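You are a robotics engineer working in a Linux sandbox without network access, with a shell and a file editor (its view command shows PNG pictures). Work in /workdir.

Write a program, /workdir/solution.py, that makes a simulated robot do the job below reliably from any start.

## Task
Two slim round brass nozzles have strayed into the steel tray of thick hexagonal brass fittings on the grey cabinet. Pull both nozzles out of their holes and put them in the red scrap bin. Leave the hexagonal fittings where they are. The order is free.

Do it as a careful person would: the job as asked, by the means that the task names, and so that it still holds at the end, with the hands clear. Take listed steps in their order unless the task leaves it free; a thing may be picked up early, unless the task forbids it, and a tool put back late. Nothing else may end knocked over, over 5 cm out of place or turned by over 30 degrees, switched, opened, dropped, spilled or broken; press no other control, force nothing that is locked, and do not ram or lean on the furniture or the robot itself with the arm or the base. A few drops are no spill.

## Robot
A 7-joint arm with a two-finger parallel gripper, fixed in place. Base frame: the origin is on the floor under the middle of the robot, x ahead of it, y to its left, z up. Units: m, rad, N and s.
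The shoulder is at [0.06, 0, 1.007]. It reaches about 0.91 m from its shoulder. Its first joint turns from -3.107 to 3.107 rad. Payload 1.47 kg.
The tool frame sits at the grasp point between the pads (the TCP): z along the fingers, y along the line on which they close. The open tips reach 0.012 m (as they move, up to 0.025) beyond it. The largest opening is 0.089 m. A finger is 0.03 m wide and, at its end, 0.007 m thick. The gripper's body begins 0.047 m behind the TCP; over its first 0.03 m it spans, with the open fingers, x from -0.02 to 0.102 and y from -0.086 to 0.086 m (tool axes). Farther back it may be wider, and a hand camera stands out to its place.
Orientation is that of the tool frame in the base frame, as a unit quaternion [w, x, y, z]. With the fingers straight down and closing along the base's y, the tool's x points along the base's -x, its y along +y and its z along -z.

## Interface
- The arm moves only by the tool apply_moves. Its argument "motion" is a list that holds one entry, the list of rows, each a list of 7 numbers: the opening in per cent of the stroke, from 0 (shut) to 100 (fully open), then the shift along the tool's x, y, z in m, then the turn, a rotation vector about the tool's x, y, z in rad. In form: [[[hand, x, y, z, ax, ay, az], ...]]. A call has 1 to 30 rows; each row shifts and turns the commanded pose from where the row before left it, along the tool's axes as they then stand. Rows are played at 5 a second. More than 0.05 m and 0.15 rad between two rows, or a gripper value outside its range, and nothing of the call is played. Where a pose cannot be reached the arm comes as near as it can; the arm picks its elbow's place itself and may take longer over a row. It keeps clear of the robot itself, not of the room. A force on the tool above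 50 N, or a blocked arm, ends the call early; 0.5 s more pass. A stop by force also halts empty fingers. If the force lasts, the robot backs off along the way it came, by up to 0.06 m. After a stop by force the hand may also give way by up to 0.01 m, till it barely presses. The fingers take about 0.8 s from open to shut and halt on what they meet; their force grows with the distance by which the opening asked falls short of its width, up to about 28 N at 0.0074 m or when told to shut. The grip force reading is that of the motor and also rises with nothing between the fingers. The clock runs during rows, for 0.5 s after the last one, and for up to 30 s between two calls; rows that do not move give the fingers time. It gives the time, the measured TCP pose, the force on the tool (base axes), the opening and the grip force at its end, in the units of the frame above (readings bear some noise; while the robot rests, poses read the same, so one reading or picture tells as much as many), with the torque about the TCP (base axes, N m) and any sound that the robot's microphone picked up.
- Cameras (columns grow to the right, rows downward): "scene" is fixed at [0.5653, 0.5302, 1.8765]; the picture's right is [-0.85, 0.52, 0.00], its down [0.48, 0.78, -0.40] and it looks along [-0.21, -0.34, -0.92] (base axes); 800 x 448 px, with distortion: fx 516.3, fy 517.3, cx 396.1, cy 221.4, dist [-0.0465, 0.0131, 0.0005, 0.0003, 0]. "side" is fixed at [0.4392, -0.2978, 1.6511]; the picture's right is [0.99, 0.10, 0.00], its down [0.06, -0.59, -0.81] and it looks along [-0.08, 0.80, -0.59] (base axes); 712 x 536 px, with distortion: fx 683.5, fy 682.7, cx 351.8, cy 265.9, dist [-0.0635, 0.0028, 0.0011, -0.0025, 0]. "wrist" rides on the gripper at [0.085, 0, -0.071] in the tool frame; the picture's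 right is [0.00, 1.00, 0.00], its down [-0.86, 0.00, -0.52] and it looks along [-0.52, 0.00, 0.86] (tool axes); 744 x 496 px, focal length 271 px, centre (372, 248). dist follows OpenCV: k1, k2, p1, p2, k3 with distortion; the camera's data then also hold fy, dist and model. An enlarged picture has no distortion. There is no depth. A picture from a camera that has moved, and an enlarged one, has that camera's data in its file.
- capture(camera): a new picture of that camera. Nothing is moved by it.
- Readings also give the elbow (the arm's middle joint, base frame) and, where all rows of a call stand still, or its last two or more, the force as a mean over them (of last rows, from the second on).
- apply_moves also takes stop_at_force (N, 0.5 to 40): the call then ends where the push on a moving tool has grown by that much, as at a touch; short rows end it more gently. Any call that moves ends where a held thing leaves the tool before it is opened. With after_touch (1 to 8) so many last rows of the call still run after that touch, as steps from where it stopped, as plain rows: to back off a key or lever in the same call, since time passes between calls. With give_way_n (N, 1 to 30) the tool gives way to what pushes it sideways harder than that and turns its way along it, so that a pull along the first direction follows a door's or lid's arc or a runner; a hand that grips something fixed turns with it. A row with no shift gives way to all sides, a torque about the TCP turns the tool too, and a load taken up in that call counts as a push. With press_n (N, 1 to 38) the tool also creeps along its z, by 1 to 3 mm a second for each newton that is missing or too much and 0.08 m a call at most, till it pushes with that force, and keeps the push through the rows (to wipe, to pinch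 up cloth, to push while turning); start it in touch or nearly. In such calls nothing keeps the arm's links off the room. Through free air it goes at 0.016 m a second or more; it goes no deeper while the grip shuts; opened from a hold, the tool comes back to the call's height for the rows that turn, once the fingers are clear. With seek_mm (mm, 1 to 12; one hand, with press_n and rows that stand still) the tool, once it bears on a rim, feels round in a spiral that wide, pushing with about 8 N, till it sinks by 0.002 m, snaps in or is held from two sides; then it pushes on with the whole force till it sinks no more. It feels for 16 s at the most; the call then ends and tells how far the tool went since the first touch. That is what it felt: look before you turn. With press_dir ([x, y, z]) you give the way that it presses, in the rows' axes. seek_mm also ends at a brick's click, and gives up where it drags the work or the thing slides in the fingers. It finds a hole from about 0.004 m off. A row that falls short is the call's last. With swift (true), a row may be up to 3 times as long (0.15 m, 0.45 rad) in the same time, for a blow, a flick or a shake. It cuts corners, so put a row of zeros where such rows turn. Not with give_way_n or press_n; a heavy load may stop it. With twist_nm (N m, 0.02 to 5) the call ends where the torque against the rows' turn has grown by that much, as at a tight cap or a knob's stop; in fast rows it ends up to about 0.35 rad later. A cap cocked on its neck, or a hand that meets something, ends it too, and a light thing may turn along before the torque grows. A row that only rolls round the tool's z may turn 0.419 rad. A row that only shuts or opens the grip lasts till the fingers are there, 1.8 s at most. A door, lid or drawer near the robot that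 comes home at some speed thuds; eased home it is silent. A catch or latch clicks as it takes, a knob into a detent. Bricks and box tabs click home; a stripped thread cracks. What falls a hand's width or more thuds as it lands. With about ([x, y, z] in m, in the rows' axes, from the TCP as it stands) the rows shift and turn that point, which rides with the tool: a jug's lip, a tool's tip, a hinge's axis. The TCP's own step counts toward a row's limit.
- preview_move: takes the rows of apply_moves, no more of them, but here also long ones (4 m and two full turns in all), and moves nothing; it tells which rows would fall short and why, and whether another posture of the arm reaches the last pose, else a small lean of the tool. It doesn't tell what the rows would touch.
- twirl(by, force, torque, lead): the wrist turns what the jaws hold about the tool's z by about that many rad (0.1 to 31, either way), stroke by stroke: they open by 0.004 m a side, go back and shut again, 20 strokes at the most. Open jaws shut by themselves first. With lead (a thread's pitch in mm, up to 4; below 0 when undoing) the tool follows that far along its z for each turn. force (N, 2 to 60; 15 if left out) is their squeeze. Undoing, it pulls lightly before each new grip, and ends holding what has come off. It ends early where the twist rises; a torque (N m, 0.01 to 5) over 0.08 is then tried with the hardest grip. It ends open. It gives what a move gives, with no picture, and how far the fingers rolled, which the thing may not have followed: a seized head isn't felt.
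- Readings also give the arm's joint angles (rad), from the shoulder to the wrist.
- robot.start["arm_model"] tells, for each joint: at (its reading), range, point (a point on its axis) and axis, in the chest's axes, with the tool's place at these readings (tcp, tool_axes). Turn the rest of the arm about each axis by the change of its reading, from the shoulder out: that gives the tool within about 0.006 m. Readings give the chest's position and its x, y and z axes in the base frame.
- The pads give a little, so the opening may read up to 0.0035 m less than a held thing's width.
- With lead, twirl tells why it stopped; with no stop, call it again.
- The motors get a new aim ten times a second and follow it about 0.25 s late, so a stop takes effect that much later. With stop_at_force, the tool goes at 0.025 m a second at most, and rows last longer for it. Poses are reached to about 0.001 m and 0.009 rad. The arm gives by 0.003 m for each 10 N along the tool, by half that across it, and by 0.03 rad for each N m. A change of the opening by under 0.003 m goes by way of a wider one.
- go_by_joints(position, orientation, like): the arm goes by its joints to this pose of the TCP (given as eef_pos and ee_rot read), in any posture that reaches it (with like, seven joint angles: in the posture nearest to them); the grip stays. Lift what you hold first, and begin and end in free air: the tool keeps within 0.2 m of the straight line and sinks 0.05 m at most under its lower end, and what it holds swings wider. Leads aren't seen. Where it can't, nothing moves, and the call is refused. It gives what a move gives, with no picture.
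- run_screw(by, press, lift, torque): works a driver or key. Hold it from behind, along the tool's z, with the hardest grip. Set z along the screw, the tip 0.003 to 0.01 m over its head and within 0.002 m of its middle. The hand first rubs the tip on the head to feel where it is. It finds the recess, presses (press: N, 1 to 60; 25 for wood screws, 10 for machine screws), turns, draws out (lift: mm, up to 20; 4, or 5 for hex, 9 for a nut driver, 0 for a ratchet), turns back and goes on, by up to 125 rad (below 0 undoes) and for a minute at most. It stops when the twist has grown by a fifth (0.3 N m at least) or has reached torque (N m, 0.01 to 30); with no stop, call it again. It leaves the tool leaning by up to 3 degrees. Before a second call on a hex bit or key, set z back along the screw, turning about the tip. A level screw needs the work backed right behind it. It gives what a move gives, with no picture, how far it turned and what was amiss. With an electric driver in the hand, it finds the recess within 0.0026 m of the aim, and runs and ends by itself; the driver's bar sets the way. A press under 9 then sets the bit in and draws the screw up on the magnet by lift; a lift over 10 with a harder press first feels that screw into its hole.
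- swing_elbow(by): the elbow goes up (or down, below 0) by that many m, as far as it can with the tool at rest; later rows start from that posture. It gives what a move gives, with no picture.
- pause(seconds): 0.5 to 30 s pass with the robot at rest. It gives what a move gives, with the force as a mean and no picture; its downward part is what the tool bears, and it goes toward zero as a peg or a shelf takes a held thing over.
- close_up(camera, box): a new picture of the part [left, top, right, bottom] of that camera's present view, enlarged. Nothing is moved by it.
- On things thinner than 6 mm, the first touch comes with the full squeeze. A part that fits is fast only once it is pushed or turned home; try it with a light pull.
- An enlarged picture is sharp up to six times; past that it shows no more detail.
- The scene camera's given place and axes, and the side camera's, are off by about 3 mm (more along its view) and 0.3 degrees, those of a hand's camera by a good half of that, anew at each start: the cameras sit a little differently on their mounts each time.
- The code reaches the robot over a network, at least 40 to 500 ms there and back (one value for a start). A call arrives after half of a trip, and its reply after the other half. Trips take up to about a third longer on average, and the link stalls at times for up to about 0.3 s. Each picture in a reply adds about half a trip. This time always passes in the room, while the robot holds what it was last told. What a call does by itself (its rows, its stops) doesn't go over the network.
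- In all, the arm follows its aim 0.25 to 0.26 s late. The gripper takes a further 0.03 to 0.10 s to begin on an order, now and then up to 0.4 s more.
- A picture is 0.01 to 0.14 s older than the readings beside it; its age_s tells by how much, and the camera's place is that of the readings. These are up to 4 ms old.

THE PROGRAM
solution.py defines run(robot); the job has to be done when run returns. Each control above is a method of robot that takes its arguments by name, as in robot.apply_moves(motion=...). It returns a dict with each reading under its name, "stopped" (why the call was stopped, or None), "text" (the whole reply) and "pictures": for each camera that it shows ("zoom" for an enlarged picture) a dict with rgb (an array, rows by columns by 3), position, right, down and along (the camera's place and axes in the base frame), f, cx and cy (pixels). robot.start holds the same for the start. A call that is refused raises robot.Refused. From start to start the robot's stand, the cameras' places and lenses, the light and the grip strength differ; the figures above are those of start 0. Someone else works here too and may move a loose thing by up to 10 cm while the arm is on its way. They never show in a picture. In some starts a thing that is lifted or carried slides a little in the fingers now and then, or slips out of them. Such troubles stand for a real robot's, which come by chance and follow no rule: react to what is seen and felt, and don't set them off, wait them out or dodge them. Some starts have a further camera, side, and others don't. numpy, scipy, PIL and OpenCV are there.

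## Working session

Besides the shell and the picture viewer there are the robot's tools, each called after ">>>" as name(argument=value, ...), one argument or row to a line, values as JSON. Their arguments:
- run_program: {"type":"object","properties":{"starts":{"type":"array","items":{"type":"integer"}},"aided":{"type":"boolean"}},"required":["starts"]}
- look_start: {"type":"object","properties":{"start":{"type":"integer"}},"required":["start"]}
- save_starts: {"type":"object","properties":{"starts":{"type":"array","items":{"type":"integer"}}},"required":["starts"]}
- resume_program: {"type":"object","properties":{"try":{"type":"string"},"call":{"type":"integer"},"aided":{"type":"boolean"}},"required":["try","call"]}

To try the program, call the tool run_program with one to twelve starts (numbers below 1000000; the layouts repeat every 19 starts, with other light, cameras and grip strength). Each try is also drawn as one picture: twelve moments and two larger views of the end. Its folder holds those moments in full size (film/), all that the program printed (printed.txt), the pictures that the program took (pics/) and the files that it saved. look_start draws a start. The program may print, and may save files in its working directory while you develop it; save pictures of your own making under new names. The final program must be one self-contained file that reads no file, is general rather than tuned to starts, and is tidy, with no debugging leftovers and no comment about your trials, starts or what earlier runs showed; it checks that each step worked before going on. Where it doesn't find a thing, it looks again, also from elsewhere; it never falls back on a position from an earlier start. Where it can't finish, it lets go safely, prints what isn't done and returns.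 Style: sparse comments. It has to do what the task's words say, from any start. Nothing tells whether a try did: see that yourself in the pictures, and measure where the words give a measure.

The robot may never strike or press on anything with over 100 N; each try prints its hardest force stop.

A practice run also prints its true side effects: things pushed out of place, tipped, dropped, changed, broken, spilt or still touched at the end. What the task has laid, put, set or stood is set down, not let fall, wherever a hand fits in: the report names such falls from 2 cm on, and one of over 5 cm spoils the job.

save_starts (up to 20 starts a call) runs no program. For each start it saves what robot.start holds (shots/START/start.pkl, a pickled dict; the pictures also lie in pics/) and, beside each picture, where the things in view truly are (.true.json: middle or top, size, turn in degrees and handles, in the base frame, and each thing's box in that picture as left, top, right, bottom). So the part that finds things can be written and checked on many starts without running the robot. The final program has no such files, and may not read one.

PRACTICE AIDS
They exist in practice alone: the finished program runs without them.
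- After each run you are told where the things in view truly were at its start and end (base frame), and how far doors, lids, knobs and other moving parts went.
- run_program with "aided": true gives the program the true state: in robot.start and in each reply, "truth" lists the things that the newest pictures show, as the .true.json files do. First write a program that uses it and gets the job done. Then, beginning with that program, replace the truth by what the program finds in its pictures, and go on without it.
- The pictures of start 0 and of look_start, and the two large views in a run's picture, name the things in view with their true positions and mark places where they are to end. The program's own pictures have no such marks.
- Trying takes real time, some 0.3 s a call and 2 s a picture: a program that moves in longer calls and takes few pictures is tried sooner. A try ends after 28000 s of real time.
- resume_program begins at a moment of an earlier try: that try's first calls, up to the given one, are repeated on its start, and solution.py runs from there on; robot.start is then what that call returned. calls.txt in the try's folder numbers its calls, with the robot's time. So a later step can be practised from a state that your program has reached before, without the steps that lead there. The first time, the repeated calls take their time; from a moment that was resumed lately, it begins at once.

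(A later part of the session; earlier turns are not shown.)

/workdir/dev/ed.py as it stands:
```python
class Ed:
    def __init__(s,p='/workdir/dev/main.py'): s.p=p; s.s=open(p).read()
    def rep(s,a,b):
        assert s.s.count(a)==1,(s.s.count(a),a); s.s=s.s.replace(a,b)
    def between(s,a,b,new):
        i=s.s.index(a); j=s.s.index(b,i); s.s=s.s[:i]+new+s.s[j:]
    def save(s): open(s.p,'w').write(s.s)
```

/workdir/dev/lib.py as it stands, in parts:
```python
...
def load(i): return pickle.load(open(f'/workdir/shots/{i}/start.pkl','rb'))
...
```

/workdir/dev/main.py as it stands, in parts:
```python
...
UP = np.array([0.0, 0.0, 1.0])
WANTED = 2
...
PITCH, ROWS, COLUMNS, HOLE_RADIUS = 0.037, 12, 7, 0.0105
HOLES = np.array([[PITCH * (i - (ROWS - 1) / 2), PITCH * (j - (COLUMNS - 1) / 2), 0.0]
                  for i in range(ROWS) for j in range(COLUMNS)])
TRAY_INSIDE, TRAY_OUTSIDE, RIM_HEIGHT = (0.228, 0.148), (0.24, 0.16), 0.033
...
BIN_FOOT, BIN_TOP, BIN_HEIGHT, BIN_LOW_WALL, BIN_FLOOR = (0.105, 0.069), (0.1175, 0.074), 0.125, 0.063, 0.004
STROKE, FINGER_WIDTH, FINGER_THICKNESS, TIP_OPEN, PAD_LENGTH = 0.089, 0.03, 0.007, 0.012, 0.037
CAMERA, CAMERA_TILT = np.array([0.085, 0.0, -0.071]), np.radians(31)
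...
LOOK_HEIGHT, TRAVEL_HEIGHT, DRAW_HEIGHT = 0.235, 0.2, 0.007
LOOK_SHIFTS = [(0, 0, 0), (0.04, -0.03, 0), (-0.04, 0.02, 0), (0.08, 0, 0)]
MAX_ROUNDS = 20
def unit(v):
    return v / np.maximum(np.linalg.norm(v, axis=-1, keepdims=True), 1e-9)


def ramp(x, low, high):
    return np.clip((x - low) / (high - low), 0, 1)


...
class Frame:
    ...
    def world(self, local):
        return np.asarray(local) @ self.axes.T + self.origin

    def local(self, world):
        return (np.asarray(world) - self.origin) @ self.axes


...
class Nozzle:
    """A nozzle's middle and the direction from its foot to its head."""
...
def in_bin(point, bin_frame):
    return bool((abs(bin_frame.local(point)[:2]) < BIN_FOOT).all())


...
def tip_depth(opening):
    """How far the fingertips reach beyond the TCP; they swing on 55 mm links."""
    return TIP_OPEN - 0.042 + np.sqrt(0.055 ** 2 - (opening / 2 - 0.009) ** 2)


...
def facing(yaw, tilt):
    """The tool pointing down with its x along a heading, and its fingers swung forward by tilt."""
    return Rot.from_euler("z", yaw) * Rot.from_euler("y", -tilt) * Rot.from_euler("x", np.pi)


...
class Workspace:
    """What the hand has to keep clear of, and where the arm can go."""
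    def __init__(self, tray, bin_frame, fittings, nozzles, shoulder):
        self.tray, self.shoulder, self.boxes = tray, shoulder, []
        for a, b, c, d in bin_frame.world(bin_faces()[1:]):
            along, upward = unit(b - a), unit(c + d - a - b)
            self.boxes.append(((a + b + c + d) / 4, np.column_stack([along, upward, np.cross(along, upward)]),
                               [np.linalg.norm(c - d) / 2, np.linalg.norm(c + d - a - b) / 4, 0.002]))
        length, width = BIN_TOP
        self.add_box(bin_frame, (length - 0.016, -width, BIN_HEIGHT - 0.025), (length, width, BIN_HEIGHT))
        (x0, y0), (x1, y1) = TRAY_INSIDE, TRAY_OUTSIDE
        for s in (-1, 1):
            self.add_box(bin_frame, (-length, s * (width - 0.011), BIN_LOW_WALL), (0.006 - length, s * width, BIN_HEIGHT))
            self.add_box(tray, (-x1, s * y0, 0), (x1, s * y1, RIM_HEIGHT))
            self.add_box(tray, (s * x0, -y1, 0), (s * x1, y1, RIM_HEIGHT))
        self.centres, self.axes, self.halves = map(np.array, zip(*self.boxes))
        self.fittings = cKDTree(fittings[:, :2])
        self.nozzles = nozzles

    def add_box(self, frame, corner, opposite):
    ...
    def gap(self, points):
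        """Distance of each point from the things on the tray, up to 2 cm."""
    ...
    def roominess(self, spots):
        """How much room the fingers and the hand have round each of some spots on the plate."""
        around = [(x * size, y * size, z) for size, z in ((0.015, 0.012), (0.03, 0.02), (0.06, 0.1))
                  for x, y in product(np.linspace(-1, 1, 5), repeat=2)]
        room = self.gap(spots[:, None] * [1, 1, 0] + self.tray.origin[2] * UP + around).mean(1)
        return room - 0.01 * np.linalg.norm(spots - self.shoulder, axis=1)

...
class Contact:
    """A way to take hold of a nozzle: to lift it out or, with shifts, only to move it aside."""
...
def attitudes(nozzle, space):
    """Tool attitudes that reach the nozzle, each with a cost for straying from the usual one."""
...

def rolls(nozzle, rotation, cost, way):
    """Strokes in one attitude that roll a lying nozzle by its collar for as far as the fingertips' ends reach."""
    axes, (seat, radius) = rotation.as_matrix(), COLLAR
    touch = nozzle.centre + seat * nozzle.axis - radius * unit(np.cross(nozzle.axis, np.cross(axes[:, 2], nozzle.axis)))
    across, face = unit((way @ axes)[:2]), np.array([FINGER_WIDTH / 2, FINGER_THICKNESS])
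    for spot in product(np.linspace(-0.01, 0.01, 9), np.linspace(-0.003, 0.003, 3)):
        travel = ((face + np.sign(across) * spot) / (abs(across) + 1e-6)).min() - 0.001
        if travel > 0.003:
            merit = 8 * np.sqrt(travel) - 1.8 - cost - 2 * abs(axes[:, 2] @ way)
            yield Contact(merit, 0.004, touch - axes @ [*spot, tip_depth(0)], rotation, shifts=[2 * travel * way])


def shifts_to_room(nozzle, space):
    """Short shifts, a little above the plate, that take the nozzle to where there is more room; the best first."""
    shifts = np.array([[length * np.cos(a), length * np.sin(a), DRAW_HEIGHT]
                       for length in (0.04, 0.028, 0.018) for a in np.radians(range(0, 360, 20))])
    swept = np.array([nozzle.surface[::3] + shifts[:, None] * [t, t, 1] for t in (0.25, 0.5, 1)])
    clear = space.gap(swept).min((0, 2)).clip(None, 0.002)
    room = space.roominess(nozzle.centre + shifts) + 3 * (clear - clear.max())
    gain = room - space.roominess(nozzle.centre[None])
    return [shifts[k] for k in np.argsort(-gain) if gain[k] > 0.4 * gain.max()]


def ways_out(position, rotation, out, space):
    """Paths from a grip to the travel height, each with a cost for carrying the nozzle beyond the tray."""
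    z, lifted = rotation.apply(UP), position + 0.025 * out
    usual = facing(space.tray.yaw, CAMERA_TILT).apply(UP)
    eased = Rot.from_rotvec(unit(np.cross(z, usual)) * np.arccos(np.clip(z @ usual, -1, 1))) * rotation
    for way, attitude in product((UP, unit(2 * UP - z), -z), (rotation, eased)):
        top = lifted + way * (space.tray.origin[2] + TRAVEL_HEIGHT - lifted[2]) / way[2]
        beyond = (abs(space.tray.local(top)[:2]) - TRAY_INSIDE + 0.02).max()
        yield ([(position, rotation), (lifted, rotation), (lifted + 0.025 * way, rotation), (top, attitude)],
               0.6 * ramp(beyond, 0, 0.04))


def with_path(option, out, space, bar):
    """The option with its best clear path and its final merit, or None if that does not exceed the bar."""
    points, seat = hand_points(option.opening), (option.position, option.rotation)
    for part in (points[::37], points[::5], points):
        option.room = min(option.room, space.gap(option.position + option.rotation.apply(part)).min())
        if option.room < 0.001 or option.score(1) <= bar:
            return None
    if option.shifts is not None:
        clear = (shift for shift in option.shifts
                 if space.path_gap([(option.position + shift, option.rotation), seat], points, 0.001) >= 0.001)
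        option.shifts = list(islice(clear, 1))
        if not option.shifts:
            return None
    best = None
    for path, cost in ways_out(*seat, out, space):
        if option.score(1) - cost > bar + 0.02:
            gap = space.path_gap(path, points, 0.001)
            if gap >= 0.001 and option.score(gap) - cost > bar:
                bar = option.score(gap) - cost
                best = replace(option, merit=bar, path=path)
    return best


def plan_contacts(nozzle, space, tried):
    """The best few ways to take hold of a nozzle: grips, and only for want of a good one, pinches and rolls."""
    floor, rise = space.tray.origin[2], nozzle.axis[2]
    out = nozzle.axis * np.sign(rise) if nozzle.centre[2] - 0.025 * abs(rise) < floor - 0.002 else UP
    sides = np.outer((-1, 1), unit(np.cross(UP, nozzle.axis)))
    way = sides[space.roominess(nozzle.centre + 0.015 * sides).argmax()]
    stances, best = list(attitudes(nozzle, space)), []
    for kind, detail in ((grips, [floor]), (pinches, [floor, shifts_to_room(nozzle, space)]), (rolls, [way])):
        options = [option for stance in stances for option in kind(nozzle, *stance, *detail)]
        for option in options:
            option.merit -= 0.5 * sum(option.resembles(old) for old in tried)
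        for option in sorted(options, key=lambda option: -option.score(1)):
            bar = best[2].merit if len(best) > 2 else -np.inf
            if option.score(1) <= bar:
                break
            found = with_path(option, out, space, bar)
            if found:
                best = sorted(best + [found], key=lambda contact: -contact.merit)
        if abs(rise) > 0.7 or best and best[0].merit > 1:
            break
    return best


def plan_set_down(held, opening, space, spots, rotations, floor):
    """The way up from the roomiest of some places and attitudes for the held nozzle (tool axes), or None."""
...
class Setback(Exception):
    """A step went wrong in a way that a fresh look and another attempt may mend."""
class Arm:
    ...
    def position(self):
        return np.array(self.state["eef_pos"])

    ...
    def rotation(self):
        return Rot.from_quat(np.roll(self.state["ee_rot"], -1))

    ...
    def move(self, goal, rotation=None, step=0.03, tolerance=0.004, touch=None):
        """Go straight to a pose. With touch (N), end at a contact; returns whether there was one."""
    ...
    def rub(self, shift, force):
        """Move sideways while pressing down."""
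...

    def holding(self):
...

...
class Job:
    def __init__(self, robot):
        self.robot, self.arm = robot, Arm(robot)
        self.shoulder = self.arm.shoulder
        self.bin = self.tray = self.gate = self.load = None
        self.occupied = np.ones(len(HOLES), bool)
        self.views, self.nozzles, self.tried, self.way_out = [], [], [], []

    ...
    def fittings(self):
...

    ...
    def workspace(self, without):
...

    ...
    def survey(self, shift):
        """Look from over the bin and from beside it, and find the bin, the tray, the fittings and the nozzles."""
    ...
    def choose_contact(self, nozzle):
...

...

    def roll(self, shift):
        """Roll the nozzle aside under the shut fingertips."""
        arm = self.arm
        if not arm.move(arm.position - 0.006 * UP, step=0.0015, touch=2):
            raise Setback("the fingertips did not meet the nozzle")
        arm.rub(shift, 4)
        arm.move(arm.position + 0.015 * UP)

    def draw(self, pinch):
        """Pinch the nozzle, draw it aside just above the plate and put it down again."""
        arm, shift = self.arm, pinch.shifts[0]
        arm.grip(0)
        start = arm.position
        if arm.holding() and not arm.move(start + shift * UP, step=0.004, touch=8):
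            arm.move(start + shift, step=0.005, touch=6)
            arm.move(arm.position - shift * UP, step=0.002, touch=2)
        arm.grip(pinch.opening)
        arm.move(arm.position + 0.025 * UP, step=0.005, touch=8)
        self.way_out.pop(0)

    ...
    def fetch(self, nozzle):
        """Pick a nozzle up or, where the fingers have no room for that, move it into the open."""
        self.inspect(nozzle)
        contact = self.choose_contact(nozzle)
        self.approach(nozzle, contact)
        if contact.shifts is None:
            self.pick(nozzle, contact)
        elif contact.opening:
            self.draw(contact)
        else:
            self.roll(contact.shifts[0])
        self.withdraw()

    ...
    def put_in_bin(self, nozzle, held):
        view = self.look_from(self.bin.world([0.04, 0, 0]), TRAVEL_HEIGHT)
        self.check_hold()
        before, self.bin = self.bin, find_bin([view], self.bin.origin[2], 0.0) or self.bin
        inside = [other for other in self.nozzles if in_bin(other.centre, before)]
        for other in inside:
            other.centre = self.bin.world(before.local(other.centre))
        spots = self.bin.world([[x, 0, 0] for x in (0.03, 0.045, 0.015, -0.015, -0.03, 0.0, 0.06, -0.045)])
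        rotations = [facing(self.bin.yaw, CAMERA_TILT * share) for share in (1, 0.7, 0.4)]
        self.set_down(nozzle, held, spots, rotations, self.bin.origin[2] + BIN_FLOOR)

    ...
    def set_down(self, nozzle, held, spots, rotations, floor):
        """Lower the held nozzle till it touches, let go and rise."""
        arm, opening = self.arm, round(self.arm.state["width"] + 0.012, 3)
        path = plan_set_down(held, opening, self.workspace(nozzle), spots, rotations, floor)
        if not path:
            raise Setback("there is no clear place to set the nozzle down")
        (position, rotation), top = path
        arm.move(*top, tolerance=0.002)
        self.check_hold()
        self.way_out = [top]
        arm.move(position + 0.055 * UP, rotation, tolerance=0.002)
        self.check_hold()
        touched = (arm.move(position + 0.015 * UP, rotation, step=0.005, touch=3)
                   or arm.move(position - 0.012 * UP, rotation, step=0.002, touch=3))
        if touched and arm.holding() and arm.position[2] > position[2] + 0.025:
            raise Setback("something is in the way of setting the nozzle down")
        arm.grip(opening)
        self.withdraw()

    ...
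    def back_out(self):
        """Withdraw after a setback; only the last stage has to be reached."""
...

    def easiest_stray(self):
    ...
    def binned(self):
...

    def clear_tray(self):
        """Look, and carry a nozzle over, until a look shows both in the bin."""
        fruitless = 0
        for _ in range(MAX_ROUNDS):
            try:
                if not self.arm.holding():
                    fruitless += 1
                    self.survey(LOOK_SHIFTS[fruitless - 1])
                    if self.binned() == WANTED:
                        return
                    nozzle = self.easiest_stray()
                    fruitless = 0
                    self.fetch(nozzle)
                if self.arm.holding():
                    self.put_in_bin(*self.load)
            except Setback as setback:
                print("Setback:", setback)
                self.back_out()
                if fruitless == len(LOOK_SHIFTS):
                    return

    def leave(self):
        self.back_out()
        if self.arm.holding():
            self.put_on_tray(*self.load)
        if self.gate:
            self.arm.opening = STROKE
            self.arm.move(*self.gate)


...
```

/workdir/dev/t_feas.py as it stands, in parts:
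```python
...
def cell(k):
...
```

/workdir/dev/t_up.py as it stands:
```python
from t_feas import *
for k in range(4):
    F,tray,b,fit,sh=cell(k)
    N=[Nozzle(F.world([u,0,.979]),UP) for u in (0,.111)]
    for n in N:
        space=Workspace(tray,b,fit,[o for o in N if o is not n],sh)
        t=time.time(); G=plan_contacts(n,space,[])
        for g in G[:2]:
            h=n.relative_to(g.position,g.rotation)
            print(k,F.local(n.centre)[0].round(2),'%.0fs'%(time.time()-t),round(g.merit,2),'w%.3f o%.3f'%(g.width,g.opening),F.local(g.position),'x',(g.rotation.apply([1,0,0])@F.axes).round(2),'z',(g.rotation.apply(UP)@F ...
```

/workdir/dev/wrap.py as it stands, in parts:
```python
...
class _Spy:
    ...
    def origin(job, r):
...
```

View /workdir/runs/025_start24/film.png

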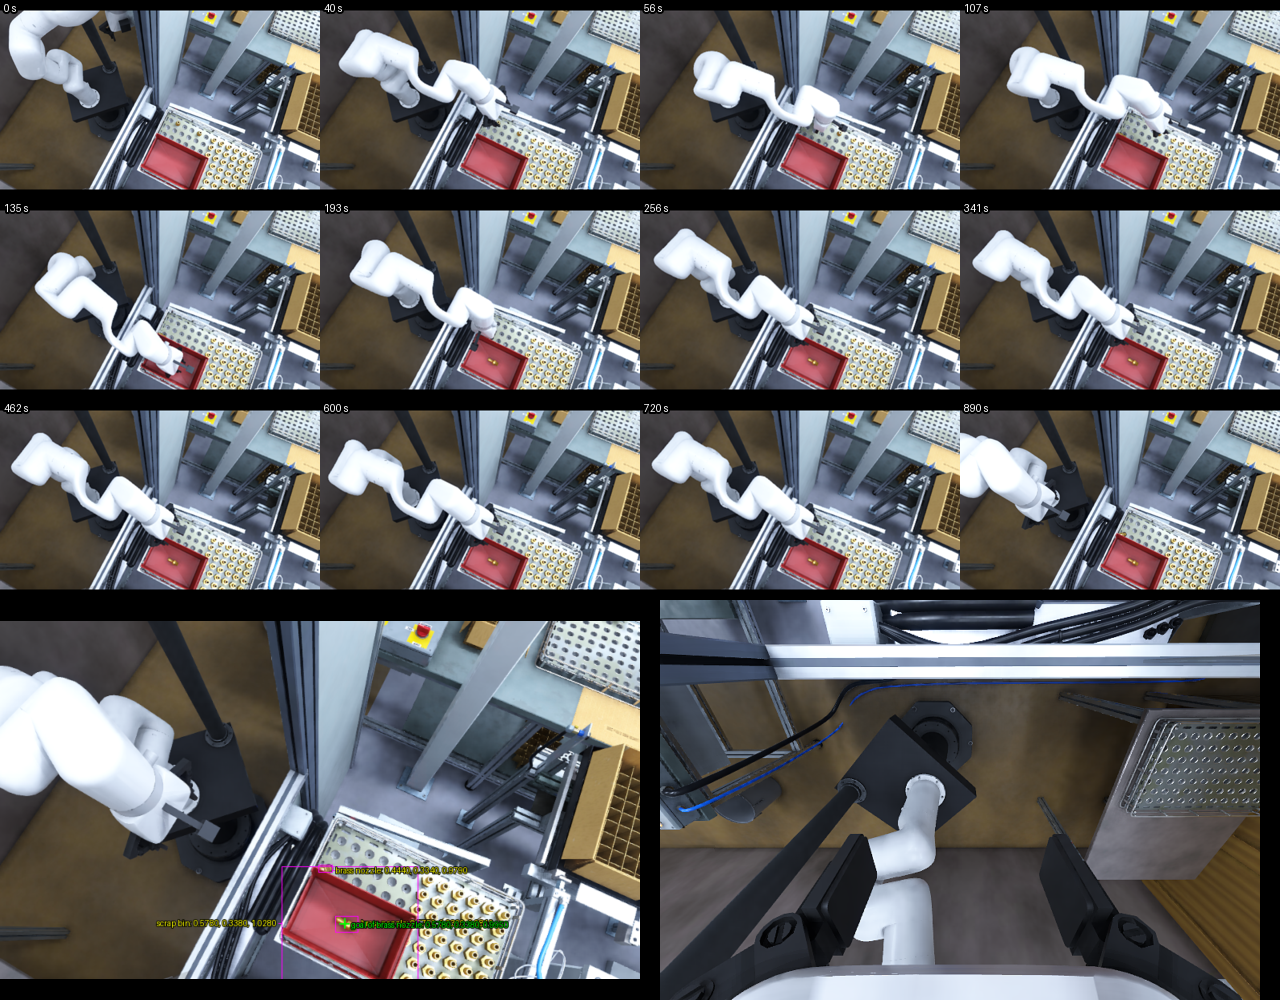

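```bash
cd /workdir; grep -n "ROLL" -A40 runs/025_start24/out.txt | cut -c1-190 | head -60; ls runs/025_start24/pics | sed -n '1,200p' | grep zoom | grep png | head
```

```text
115:   GRASP -0.58 [-0.0392, -0.0751, 1.0224] x [0.02, -0.99, 0.12] z [0.1, -0.12, -0.99] open 0.0 0.0 ROLL [-0.002  0.013  0.   ] top [-0.0392, -0.0751, 1.1659]
116-   (choose_contact 46.5s)
117-71 move 12  t 185.5 [-0.0387, -0.0755, 1.1664] F [0.1, 0.0, -0.9] w 0.0  
118-72 move 4  t 187.0 [-0.0382, -0.0759, 1.0742] F [0.5, -0.2, 0.1] w 0.0  
119-73 move 1  t 187.8 [-0.0395, -0.0752, 1.0719] F [-1.0, 0.1, 0.9] w 0.0  
120-74 close_up 18 q [0.272, 0.03, 0.517] elbow [-0.4946, -0.0489, 1.3015]
121-75 move 5 5 t 189.5 [-0.0398, -0.075, 1.0459] F [0.0, -0.4, 0.2] w 0.0  
122-76 move 1 5 t 190.3 [-0.0398, -0.075, 1.0476] F [0.6, -1.0, -0.1] w 0.0  
123-77 move 9 4 t 192.6 [-0.0373, -0.0754, 1.0235] F [0.5, 2.0, 2.0] w 0.0  
124-78 move 1 4 t 193.4 [-0.0385, -0.0741, 1.0238] F [2.6, 3.2, 3.2] w 0.0  
125-79 move 1 4 t 194.2 [-0.0385, -0.075, 1.0238] F [4.2, 4.5, 5.0] w 0.0  
126-80 move 1  t 194.9 [-0.039, -0.0743, 1.0239] F [2.9, 3.1, 3.1] w 0.0  
127-81 move 5 2 t 195.9 [-0.0396, -0.0747, 1.0244] F [1.8, 1.6, 0.8] w 0.0 stopped in row 2: the force on the tool changed by as much as was asked; the commanded pos 
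128-      q [0.271, 0.024, 0.51, 1.885, -0.143, 1.121, 1.59] elbow [-0.4945, -0.0497, 1.2983]
129-82 move 7  t 198.1 [-0.0415, -0.0622, 1.0238] F [2.1, 2.1, 2.5] w 0.0  
130-83 move 1  t 199.0 [-0.0429, -0.0638, 1.0369] F [1.1, -0.2, 0.2] w 0.0  
131-84 move 1  t 199.8 [-0.038, -0.0745, 1.047] F [-0.5, -0.9, -0.4] w 0.0  
132-85 move 1  t 200.7 [-0.0389, -0.0752, 1.0726] F [0.6, 0.4, -1.0] w 0.0  
133-86 move 4  t 202.3 [-0.0405, -0.0736, 1.1653] F [-0.5, 0.3, -0.6] w 0.0  
134-87 move 2  t 204.0 [-0.0404, -0.0736, 1.1654] F [-0.1, 0.7, 0.0] w 0.0884  
135-88 move 12  t 207.0 [0.0371, -0.1747, 1.2007] F [-0.1, 0.4, 0.0] w 0.0884  
136-89 capture 19 q [0.302, 0.066, 0.229] elbow [-0.4856, -0.0679, 1.3006]
137-90 move 5  t 209.5 [0.0886, -0.0374, 1.1995] F [0.9, -0.5, -0.5] w 0.0884  
138-91 capture 20 q [0.511, 0.206, 0.342] elbow [-0.4431, -0.0581, 1.2841]
139-92 move 5  t 211.9 [-0.0325, -0.037, 1.2022] F [0.1, -0.1, -0.9] w 0.0884  
140-93 capture 21 q [0.457, -0.246, 0.295] elbow [-0.5699, -0.024, 1.3029]
141-   SURVEY bin [0.0537, -0.1726, 0.9661] 45.1 tray [0.1688, -0.1098, 0.9661] 45.5 occ 42
142-     seen [0.053, -0.1696, 0.9799] [-1.0, 0.05, -0.06] 0.9
143-     seen [-0.0405, -0.0806, 0.9843] [0.39, 0.45, -0.81] 0.84
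144-     true [0.0523, -0.1697, 0.981] 97
145-     true [-0.0438, -0.0806, 0.979] 143
146-   (survey 19.9s)
147-94 move 4  t 223.5 [-0.1179, -0.0802, 1.1663] F [0.2, 0.1, -0.6] w 0.0884  
148-95 close_up 22 q [0.471, -0.543, 0.152] elbow [-0.6503, -0.0047, 1.2846]
149-96 move 4  t 225.8 [-0.0165, -0.0814, 1.1638] F [-0.3, 0.5, -0.6] w 0.0884  
150-97 close_up 23 q [0.447, -0.201, 0.227] elbow [-0.5555, -0.0325, 1.3046]
151-   INSPECT bin [0.0537, -0.1726, 0.9661] 45.1 tray [0.1688, -0.1098, 0.9661] 45.5 occ 42
152-     seen [0.053, -0.1696, 0.9799] [-1.0, 0.05, -0.06] 0.9
153-     seen [-0.0413, -0.0809, 0.9839] [0.41, 0.45, -0.79] 0.84
154-     true [0.0523, -0.1697, 0.981] 97
155-     true [-0.0438, -0.0806, 0.979] 143
019_zoom.png
024_zoom.png
048_zoom.png
053_zoom.png
083_zoom.png
086_zoom.png
092_zoom.png
116_zoom.png
118_zoom.png
129_zoom.png
```

```bash
cd /workdir; python - <<'P'
import pickle,cv2,numpy as np
L=pickle.load(open('runs/025_start24/log.pkl','rb'))
ims=[]
for k in (16,17,22,23):
    p=L[k][1]['pictures']; p=p.get('zoom') or p['wrist']
    ims.append(cv2.resize(np.array(p['rgb']),(600,400)))
cv2.imwrite('dev/v.png',np.vstack([np.hstack(ims[:2]),np.hstack(ims[2:])])[...,::-1])
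P
```

```text
(no output)
```

View /workdir/dev/v.png

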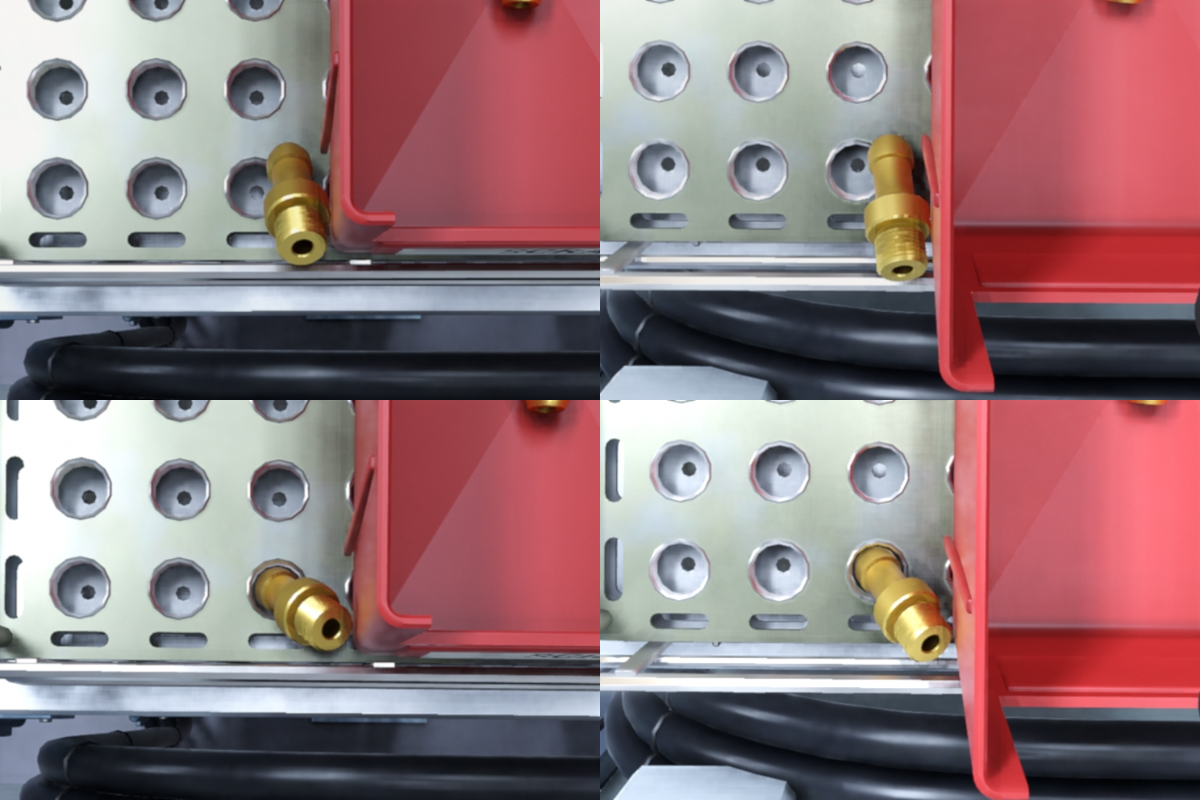

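```bash
cd /workdir/dev; cp main.py main_v5.py; python - <<'P'
from ed import Ed
e=Ed()
e.between('def rolls(','def shifts_to_room(','''def strokes(nozzle, rotation, cost, ways):
    """Places in one attitude for the shut fingertips to press on the nozzle and drag or roll it aside."""
    axes, face, surface = rotation.as_matrix(), np.array([FINGER_WIDTH / 2, FINGER_THICKNESS]), nozzle.surface
    touch = surface[(surface @ axes[:, 2]).argmin()]
    side = np.cross(UP, nozzle.axis)
    for way, spot in product(ways, product(np.linspace(-0.012, 0.012, 5), (-0.004, 0, 0.004))):
        # Across its axis the nozzle rolls at half the fingers' speed, and so runs off their ends.
        lag = 0.5 * (way @ side) * side
        drift = (lag @ axes)[:2]
        length = min(((face + np.sign(drift) * spot - 0.001) / (abs(drift) + 1e-6)).min(), 0.025)
        travel = length * np.linalg.norm(way - lag)
        if travel > 0.003:
            merit = 7 * np.sqrt(travel) - 1.8 - cost + 2 * min(axes[:, 2] @ way, 0)
            yield Contact(merit, 0.004, touch - axes @ [*spot, tip_depth(0)], rotation, shifts=[length * way])


''')
e.between('def shifts_to_room(','def with_path(','''def shifts_to_room(nozzle, space):
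    """Short shifts, a little above the plate, that take the nozzle to where there is more room; the best first."""
    lift = DRAW_HEIGHT + max(space.tray.origin[2] - nozzle.surface[:, 2].min(), 0)
    shifts = np.array([[length * np.cos(a), length * np.sin(a), lift]
                       for length in (0.04, 0.028, 0.018) for a in np.radians(range(0, 360, 20))])
    swept = np.array([nozzle.surface[::3] + shifts[:, None] * [t, t, 1] for t in (0.25, 0.5, 1)])
    clear = space.gap(swept).min((0, 2)).clip(None, 0.002)
    room = space.roominess(nozzle.centre + shifts) + 3 * (clear - clear.max())
    gain = room - space.roominess(nozzle.centre[None])
    return [shifts[k] for k in np.argsort(-gain) if gain[k] > 0.4 * gain.max()]


def distinct_ways(shifts):
    ways = []
    for way in unit(np.reshape(shifts, (-1, 3)) * [1, 1, 0]):
        if all(way @ other < 0.8 for other in ways):
            ways.append(way)
    return ways[:3]


def ways_out(position, rotation, out, space):
    """Paths from a grip to the travel height, each with a cost for carrying the nozzle away from the bare plate."""
    z, lifted, height = rotation.apply(UP), position + 0.025 * out, space.tray.origin[2] + TRAVEL_HEIGHT
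    usual = facing(space.tray.yaw, CAMERA_TILT).apply(UP)
    eased = Rot.from_rotvec(unit(np.cross(z, usual)) * np.arccos(np.clip(z @ usual, -1, 1))) * rotation
    for way in (UP, unit(2 * UP - z), -z):
        ends = (np.r_[space.clearing[:2], height], 0), (lifted + way * (height - lifted[2]) / way[2], 0.1)
        for (top, cost), attitude in product(ends, (rotation, eased)):
            beyond = (abs(space.tray.local(top)[:2]) - TRAY_INSIDE + 0.02).max()
            yield ([(position, rotation), (lifted, rotation), (lifted + 0.025 * way, rotation), (top, attitude)],
                   cost + 0.6 * ramp(beyond, 0, 0.04))


''')
e.between('def plan_contacts(','        options = [option','''def plan_contacts(nozzle, space, tried):
    """The best few ways to take hold of a nozzle: grips, and only for want of a good one, pinches and strokes."""
    floor, rise = space.tray.origin[2], nozzle.axis[2]
    out = nozzle.axis * np.sign(rise) if nozzle.centre[2] - 0.025 * abs(rise) < floor - 0.002 else UP
    stances, shifts, best = list(attitudes(nozzle, space)), shifts_to_room(nozzle, space), []
    for kind, detail in ((grips, [floor]), (pinches, [floor, shifts]), (strokes, [distinct_ways(shifts)])):
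''')
e.rep("if abs(rise) > 0.7 or best and best[0].merit > 1:","if best and best[0].merit > 1:")
e.rep('''        self.fittings = cKDTree(fittings[:, :2])
        self.nozzles = nozzles
''','''        self.fittings, self.nozzles = cKDTree(fittings[:, :2]), nozzles
        self.bare = np.array([hole for hole in tray.world(HOLES)
                              if not in_bin(hole, bin_frame) and self.fittings.query(hole[:2])[0] > PITCH / 2])
        self.clearing = self.bare.mean(0) if len(self.bare) else tray.origin
''')
e.between('''    def roll(self, shift):''','''    def draw(''','''    def stroke(self, shift):
        """Drag or roll the nozzle aside under the shut fingertips."""
        arm = self.arm
        if not arm.move(arm.position - 0.008 * UP, step=0.0015, touch=2):
            raise Setback("the fingertips did not meet the nozzle")
        arm.rub(shift, 4)
        arm.move(arm.position + 0.015 * UP)

''')
e.rep("self.roll(contact.shifts[0])","self.stroke(contact.shifts[0])")
e.between('''        spots = self.bin.world([[x, 0, 0] for x in''','''        (position, rotation), top = path''','''        spots = self.bin.world([[x, 0, 0] for x in (0.03, 0.045, 0.015, -0.03, -0.015, 0.0, 0.06, -0.045)])
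        as_picked = np.arcsin(self.tried[-1].rotation.apply([1, 0, 0])[2])
        rotations = [facing(self.bin.yaw, tilt) for tilt in (as_picked, *CAMERA_TILT * np.array([0.4, 0.7, 1]))]
        self.set_down(nozzle, held, spots, rotations, self.bin.origin[2] + BIN_FLOOR)

    def put_on_tray(self, nozzle, held):
        """Set the held nozzle down on the roomiest part of the plate."""
        space = self.workspace(nozzle)
        spots = space.bare[np.argsort(-space.roominess(space.bare))[:6]]
        self.set_down(nozzle, held, spots, [self.tried[-1].rotation, self.usual], self.tray.origin[2])

    def set_down(self, nozzle, held, spots, rotations, floor):
        """Lower the held nozzle till it touches, beside the other or else on it, then let go and rise."""
        arm, opening, space = self.arm, round(self.arm.state["width"] + 0.012, 3), self.workspace(nozzle)
        path = plan_set_down(held, opening, space, spots, rotations, floor)
        if not path:
            space.nozzles = [other for other in space.nozzles if abs(other.axis[2]) > 0.7]
            path = plan_set_down(held, opening, space, spots, rotations, floor)
        if not path:
            raise Setback("there is no clear place to set the nozzle down")
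''')
e.rep("arm.position[2] > position[2] + 0.025","arm.position[2] > position[2] + 0.04")
e.between('''        fruitless = 0
        for _ in range(MAX_ROUNDS):''','''    def leave(''','''        for _ in range(MAX_ROUNDS):
            try:
                if not self.arm.holding():
                    self.idle_looks += 1
                    self.survey(LOOK_SHIFTS[self.idle_looks - 1])
                    if self.binned() == WANTED:
                        return
                    self.fetch(self.easiest_stray())
                if self.arm.holding():
                    self.put_in_bin(*self.load)
            except Setback as setback:
                print("Setback:", setback)
                self.back_out()
                if self.idle_looks == len(LOOK_SHIFTS):
                    return

''')
e.rep('''        contact = self.choose_contact(nozzle)
''','''        contact, self.idle_looks = self.choose_contact(nozzle), 0
''')
e.rep('''        self.occupied = np.ones(len(HOLES), bool)
''','''        self.occupied, self.idle_looks = np.ones(len(HOLES), bool), 0
''')
e.save()
P
cat > t_case.py <<'P'
from t_feas import *
cases=[(1,(-.0413,-.0809,.9839),(.41,.45,-.79)),(1,(-.0414,-.0881,.9864),(.72,.1,-.68)),(1,(-.035,-.088,.9765),(1,0,-.12)),(2,(-.035,-.088,.9765),(-1,0,-.12)),(0,(.145,-.088,.9765),(1,0,-.12)),(2,(.145,-.088,.9765),(-1,0,-.12)),
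 (3,(.128,.026,.9755),(.96,.25,-.13)),(0,(-.035,.025,.9765),(1,0,-.12)),(2,(.145,.025,.9765),(1,0,-.12)),(1,(.037,-.074,.979),(0,0,1)),(2,(.148,-.074,.979),(0,0,1)),(1,(.05,-.089,.9765),(1,0,-.12))]
for k,c,a in cases[int(sys.argv[1])::int(sys.argv[2])]:
    F,tray,b,fit,sh=cell(k); space=Workspace(tray,b,fit,[],sh)
    n=Nozzle(F.world(c),F.axes@a); t=time.time(); G=plan_contacts(n,space,[])
    g=G[0] if G else None
    kind='NONE' if not g else 'grip' if g.shifts is None else 'pinch' if g.opening else 'stroke'
    print(k,c,a,'%.0fs'%(time.time()-t),kind,*([round(g.merit,2),'w%.3f o%.3f'%(g.width,g.opening),'x',(g.rotation.apply([1,0,0])@F.axes)[:2].round(2),'z',(g.rotation.apply(UP)@F.axes)[:2].round(2),'' if g.shifts is None else (g.shifts[0]@F.axes),'top',F.local(g.path[-1][0])[:2]] if g else []),flush=True)
P
nproc; for i in 0 1 2 3; do OMP_NUM_THREADS=1 python t_case.py $i 4 & done; wait; sed -i "s/'seat',h.centre-.007\*h.axis/'top',F.local(g.path[-1][0])[:2]/" t_up.py; python t_up.py | awk 'NR%2==1'
```

```text
2
2 (-0.035, -0.088, 0.9765) (-1, 0, -0.12) 38s stroke 0.15 w0.000 o0.000 x [-0.03 -0.97] z [ 0.2  -0.24] [0.024 0.006 0.   ] top [ 0.056 -0.037]
1 (-0.035, -0.088, 0.9765) (1, 0, -0.12) 50s stroke -0.06 w0.000 o0.000 x [ 0.03 -0.97] z [-0.   -0.24] [0.024 0.006 0.   ] top [ 0.056 -0.037]
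0 (-0.035, 0.025, 0.9765) (1, 0, -0.12) 21s stroke -0.05 w0.000 o0.000 x [ 1.   -0.01] z [-0.    0.12] [ 0.018 -0.018  0.   ] top [ 0.056 -0.037]
3 (0.128, 0.026, 0.9755) (0.96, 0.25, -0.13) 13s stroke 0.01 w0.000 o0.000 x [-0.02  0.99] z [ 0.21 -0.12] [-0.014 -0.02   0.   ] top [ 0.056 -0.037]
1 (-0.0414, -0.0881, 0.9864) (0.72, 0.1, -0.68) 79s stroke 0.32 w0.000 o0.000 x [ 0.3  -0.94] z [0.52 0.  ] [0.024 0.006 0.   ] top [ 0.056 -0.037]
2 (0.145, -0.088, 0.9765) (-1, 0, -0.12) 13s stroke -1.24 w0.000 o0.000 x [-0.03 -0.97] z [ 0.35 -0.23] [-0.004  0.004  0.   ] top [ 0.056 -0.037]
1 (-0.0413, -0.0809, 0.9839) (0.41, 0.45, -0.79) 94s stroke 0.39 w0.000 o0.000 x [0.77 0.02] z [ 0.62 -0.28] [0.014 0.02  0.   ] top [ 0.056 -0.037]
2 (0.148, -0.074, 0.979) (0, 0, 1) 39s stroke -0.33 w0.000 o0.000 x [0.09 0.97] z [ 0.35 -0.23] [-0.002  0.025  0.   ] top [ 0.056 -0.037]
1 (0.05, -0.089, 0.9765) (1, 0, -0.12) 47s pinch -0.02 w0.051 o0.064 x [-0.04  0.93] z [-0.   -0.36] [0.023 0.016 0.007] top [ 0.056 -0.037]
1 (0.037, -0.074, 0.979) (0, 0, 1) 15s grip 1.85 w0.022 o0.036 x [ 0.   -0.97] z [ 0.   -0.24]  top [ 0.056 -0.037]
0 (0.145, -0.088, 0.9765) (1, 0, -0.12) 24s stroke -0.59 w0.000 o0.000 x [-0.04  0.93] z [-0.   -0.36] [-0.017  0.017  0.   ] top [ 0.056 -0.037]
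2 (0.145, 0.025, 0.9765) (1, 0, -0.12) 2s stroke -0.34 w0.000 o0.000 x [ 0.93 -0.06] z [0.36 0.11] [-0.024 -0.006  0.   ] top [ 0.056 -0.037]
0 0.0 5s 2.44 w0.022 o0.036 [0.005 0.    0.995] x [0.99 0.   0.1 ] z [ 0.1  -0.   -0.99] top [ 0.056 -0.037]
0 0.11 4s 2.44 w0.022 o0.036 [0.116 0.    0.995] x [0.99 0.   0.1 ] z [ 0.1  -0.   -0.99] top [ 0.056 -0.037]
1 0.0 4s 2.44 w0.022 o0.036 [0.005 0.    0.995] x [0.99 0.   0.1 ] z [ 0.1  -0.   -0.99] top [ 0.056 -0.037]
1 0.11 3s 2.38 w0.022 o0.036 [ 0.113 -0.     0.994] x [0.99 0.   0.1 ] z [ 0.1  -0.   -0.99] top [ 0.056 -0.037]
2 0.0 3s 2.44 w0.022 o0.036 [0.005 0.    0.995] x [0.99 0.   0.1 ] z [ 0.1  -0.   -0.99] top [ 0.056 -0.037]
2 0.11 2s 2.27 w0.022 o0.036 [ 0.112 -0.     0.997] x [ 0.93 -0.    0.36] z [ 0.36 -0.   -0.93] top [ 0.056 -0.037]
3 0.0 5s 2.44 w0.022 o0.036 [0.005 0.    0.995] x [0.99 0.   0.1 ] z [ 0.1  -0.   -0.99] top [ 0.056 -0.037]
3 0.11 4s 2.36 w0.022 o0.036 [0.114 0.    0.995] x [ 0.98 -0.    0.21] z [ 0.21 -0.   -0.98] top [ 0.056 -0.037]
```

```bash
cd /workdir; ls; ls dev; wc -l dev/main.py; cat dev/build.sh; cat dev/brief.sh
```

```text
dev
pics
runs
shots
solution.py
start0
binfit.py
brief.sh
build.sh
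col.py
ed.py
f0.txt
f1.txt
fing.py
lab.py
lab2.py
lib.py
logs.py
main.py
main_v1.py
main_v2.py
main_v3.py
main_v4.py
main_v5.py
part_act.py
part_see.py
prep.py
slips.py
t_case.py
t_elbow.py
t_feas.py
t_feas2.py
t_hex.py
t_nat.py
t_plan.py
t_see.py
t_up.py
v.png
wrap.py
1161 dev/main.py
#!/bin/bash
# build.sh [opts-dict] -> dev build; build.sh final -> plain
cd /workdir/dev
if [ "$1" = final ]; then cp main.py ../solution.py; else python - "$1" <<'P'
import sys
open('../solution.py','w').write(open('main.py').read()+open('wrap.py').read().replace('__OPT__',sys.argv[1] or '{}'))
P
fi
#!/bin/bash
for d in "$@"; do echo "== $d"; python - "$d" <<'P'
import sys,re
import numpy as np
lines=open(sys.argv[1]+'/out.txt').read().split('\n')
vec=lambda s:[[float(y) for y in x[1:-1].replace(","," ").split()] for x in re.findall(r"\[.*?\]",s)]
for i,l in enumerate(lines):
    if 'GRASP' in l:
        j=i
        while 'INSPECT' not in lines[j]: j-=1
        p=np.array(vec(l)[0]); near=lambda key:min([x for x in lines[j+1:j+5] if key in x] or ['[0,0,0]'],key=lambda x:np.linalg.norm(vec(x)[0]-p)).strip()
        ws=[]
        for m in lines[i+1:]:
            if 'SETBACK' in m or 'SURVEY' in m or 'DROP' in m: break
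            r=re.match(r'(\d+) move \d+ (\d*) t \S+ \[.*?, (\S+)\] F .* w (\S+) (.*)',m)
            if r: ws.append(float(r[4]))
        ws=[w for k,w in enumerate(ws) if k==0 or abs(w-ws[k-1])>.0008]
        print(' ',near('seen')[5:],'T',near('true')[5:],'|',re.sub(r' top.*','',l.strip()[6:]).replace(', ',' ').replace('open ',''),ws[1:4])
    elif 'SETBACK' in l or 'Trace' in l: print('     ',l.strip()[:70])
P
done
```

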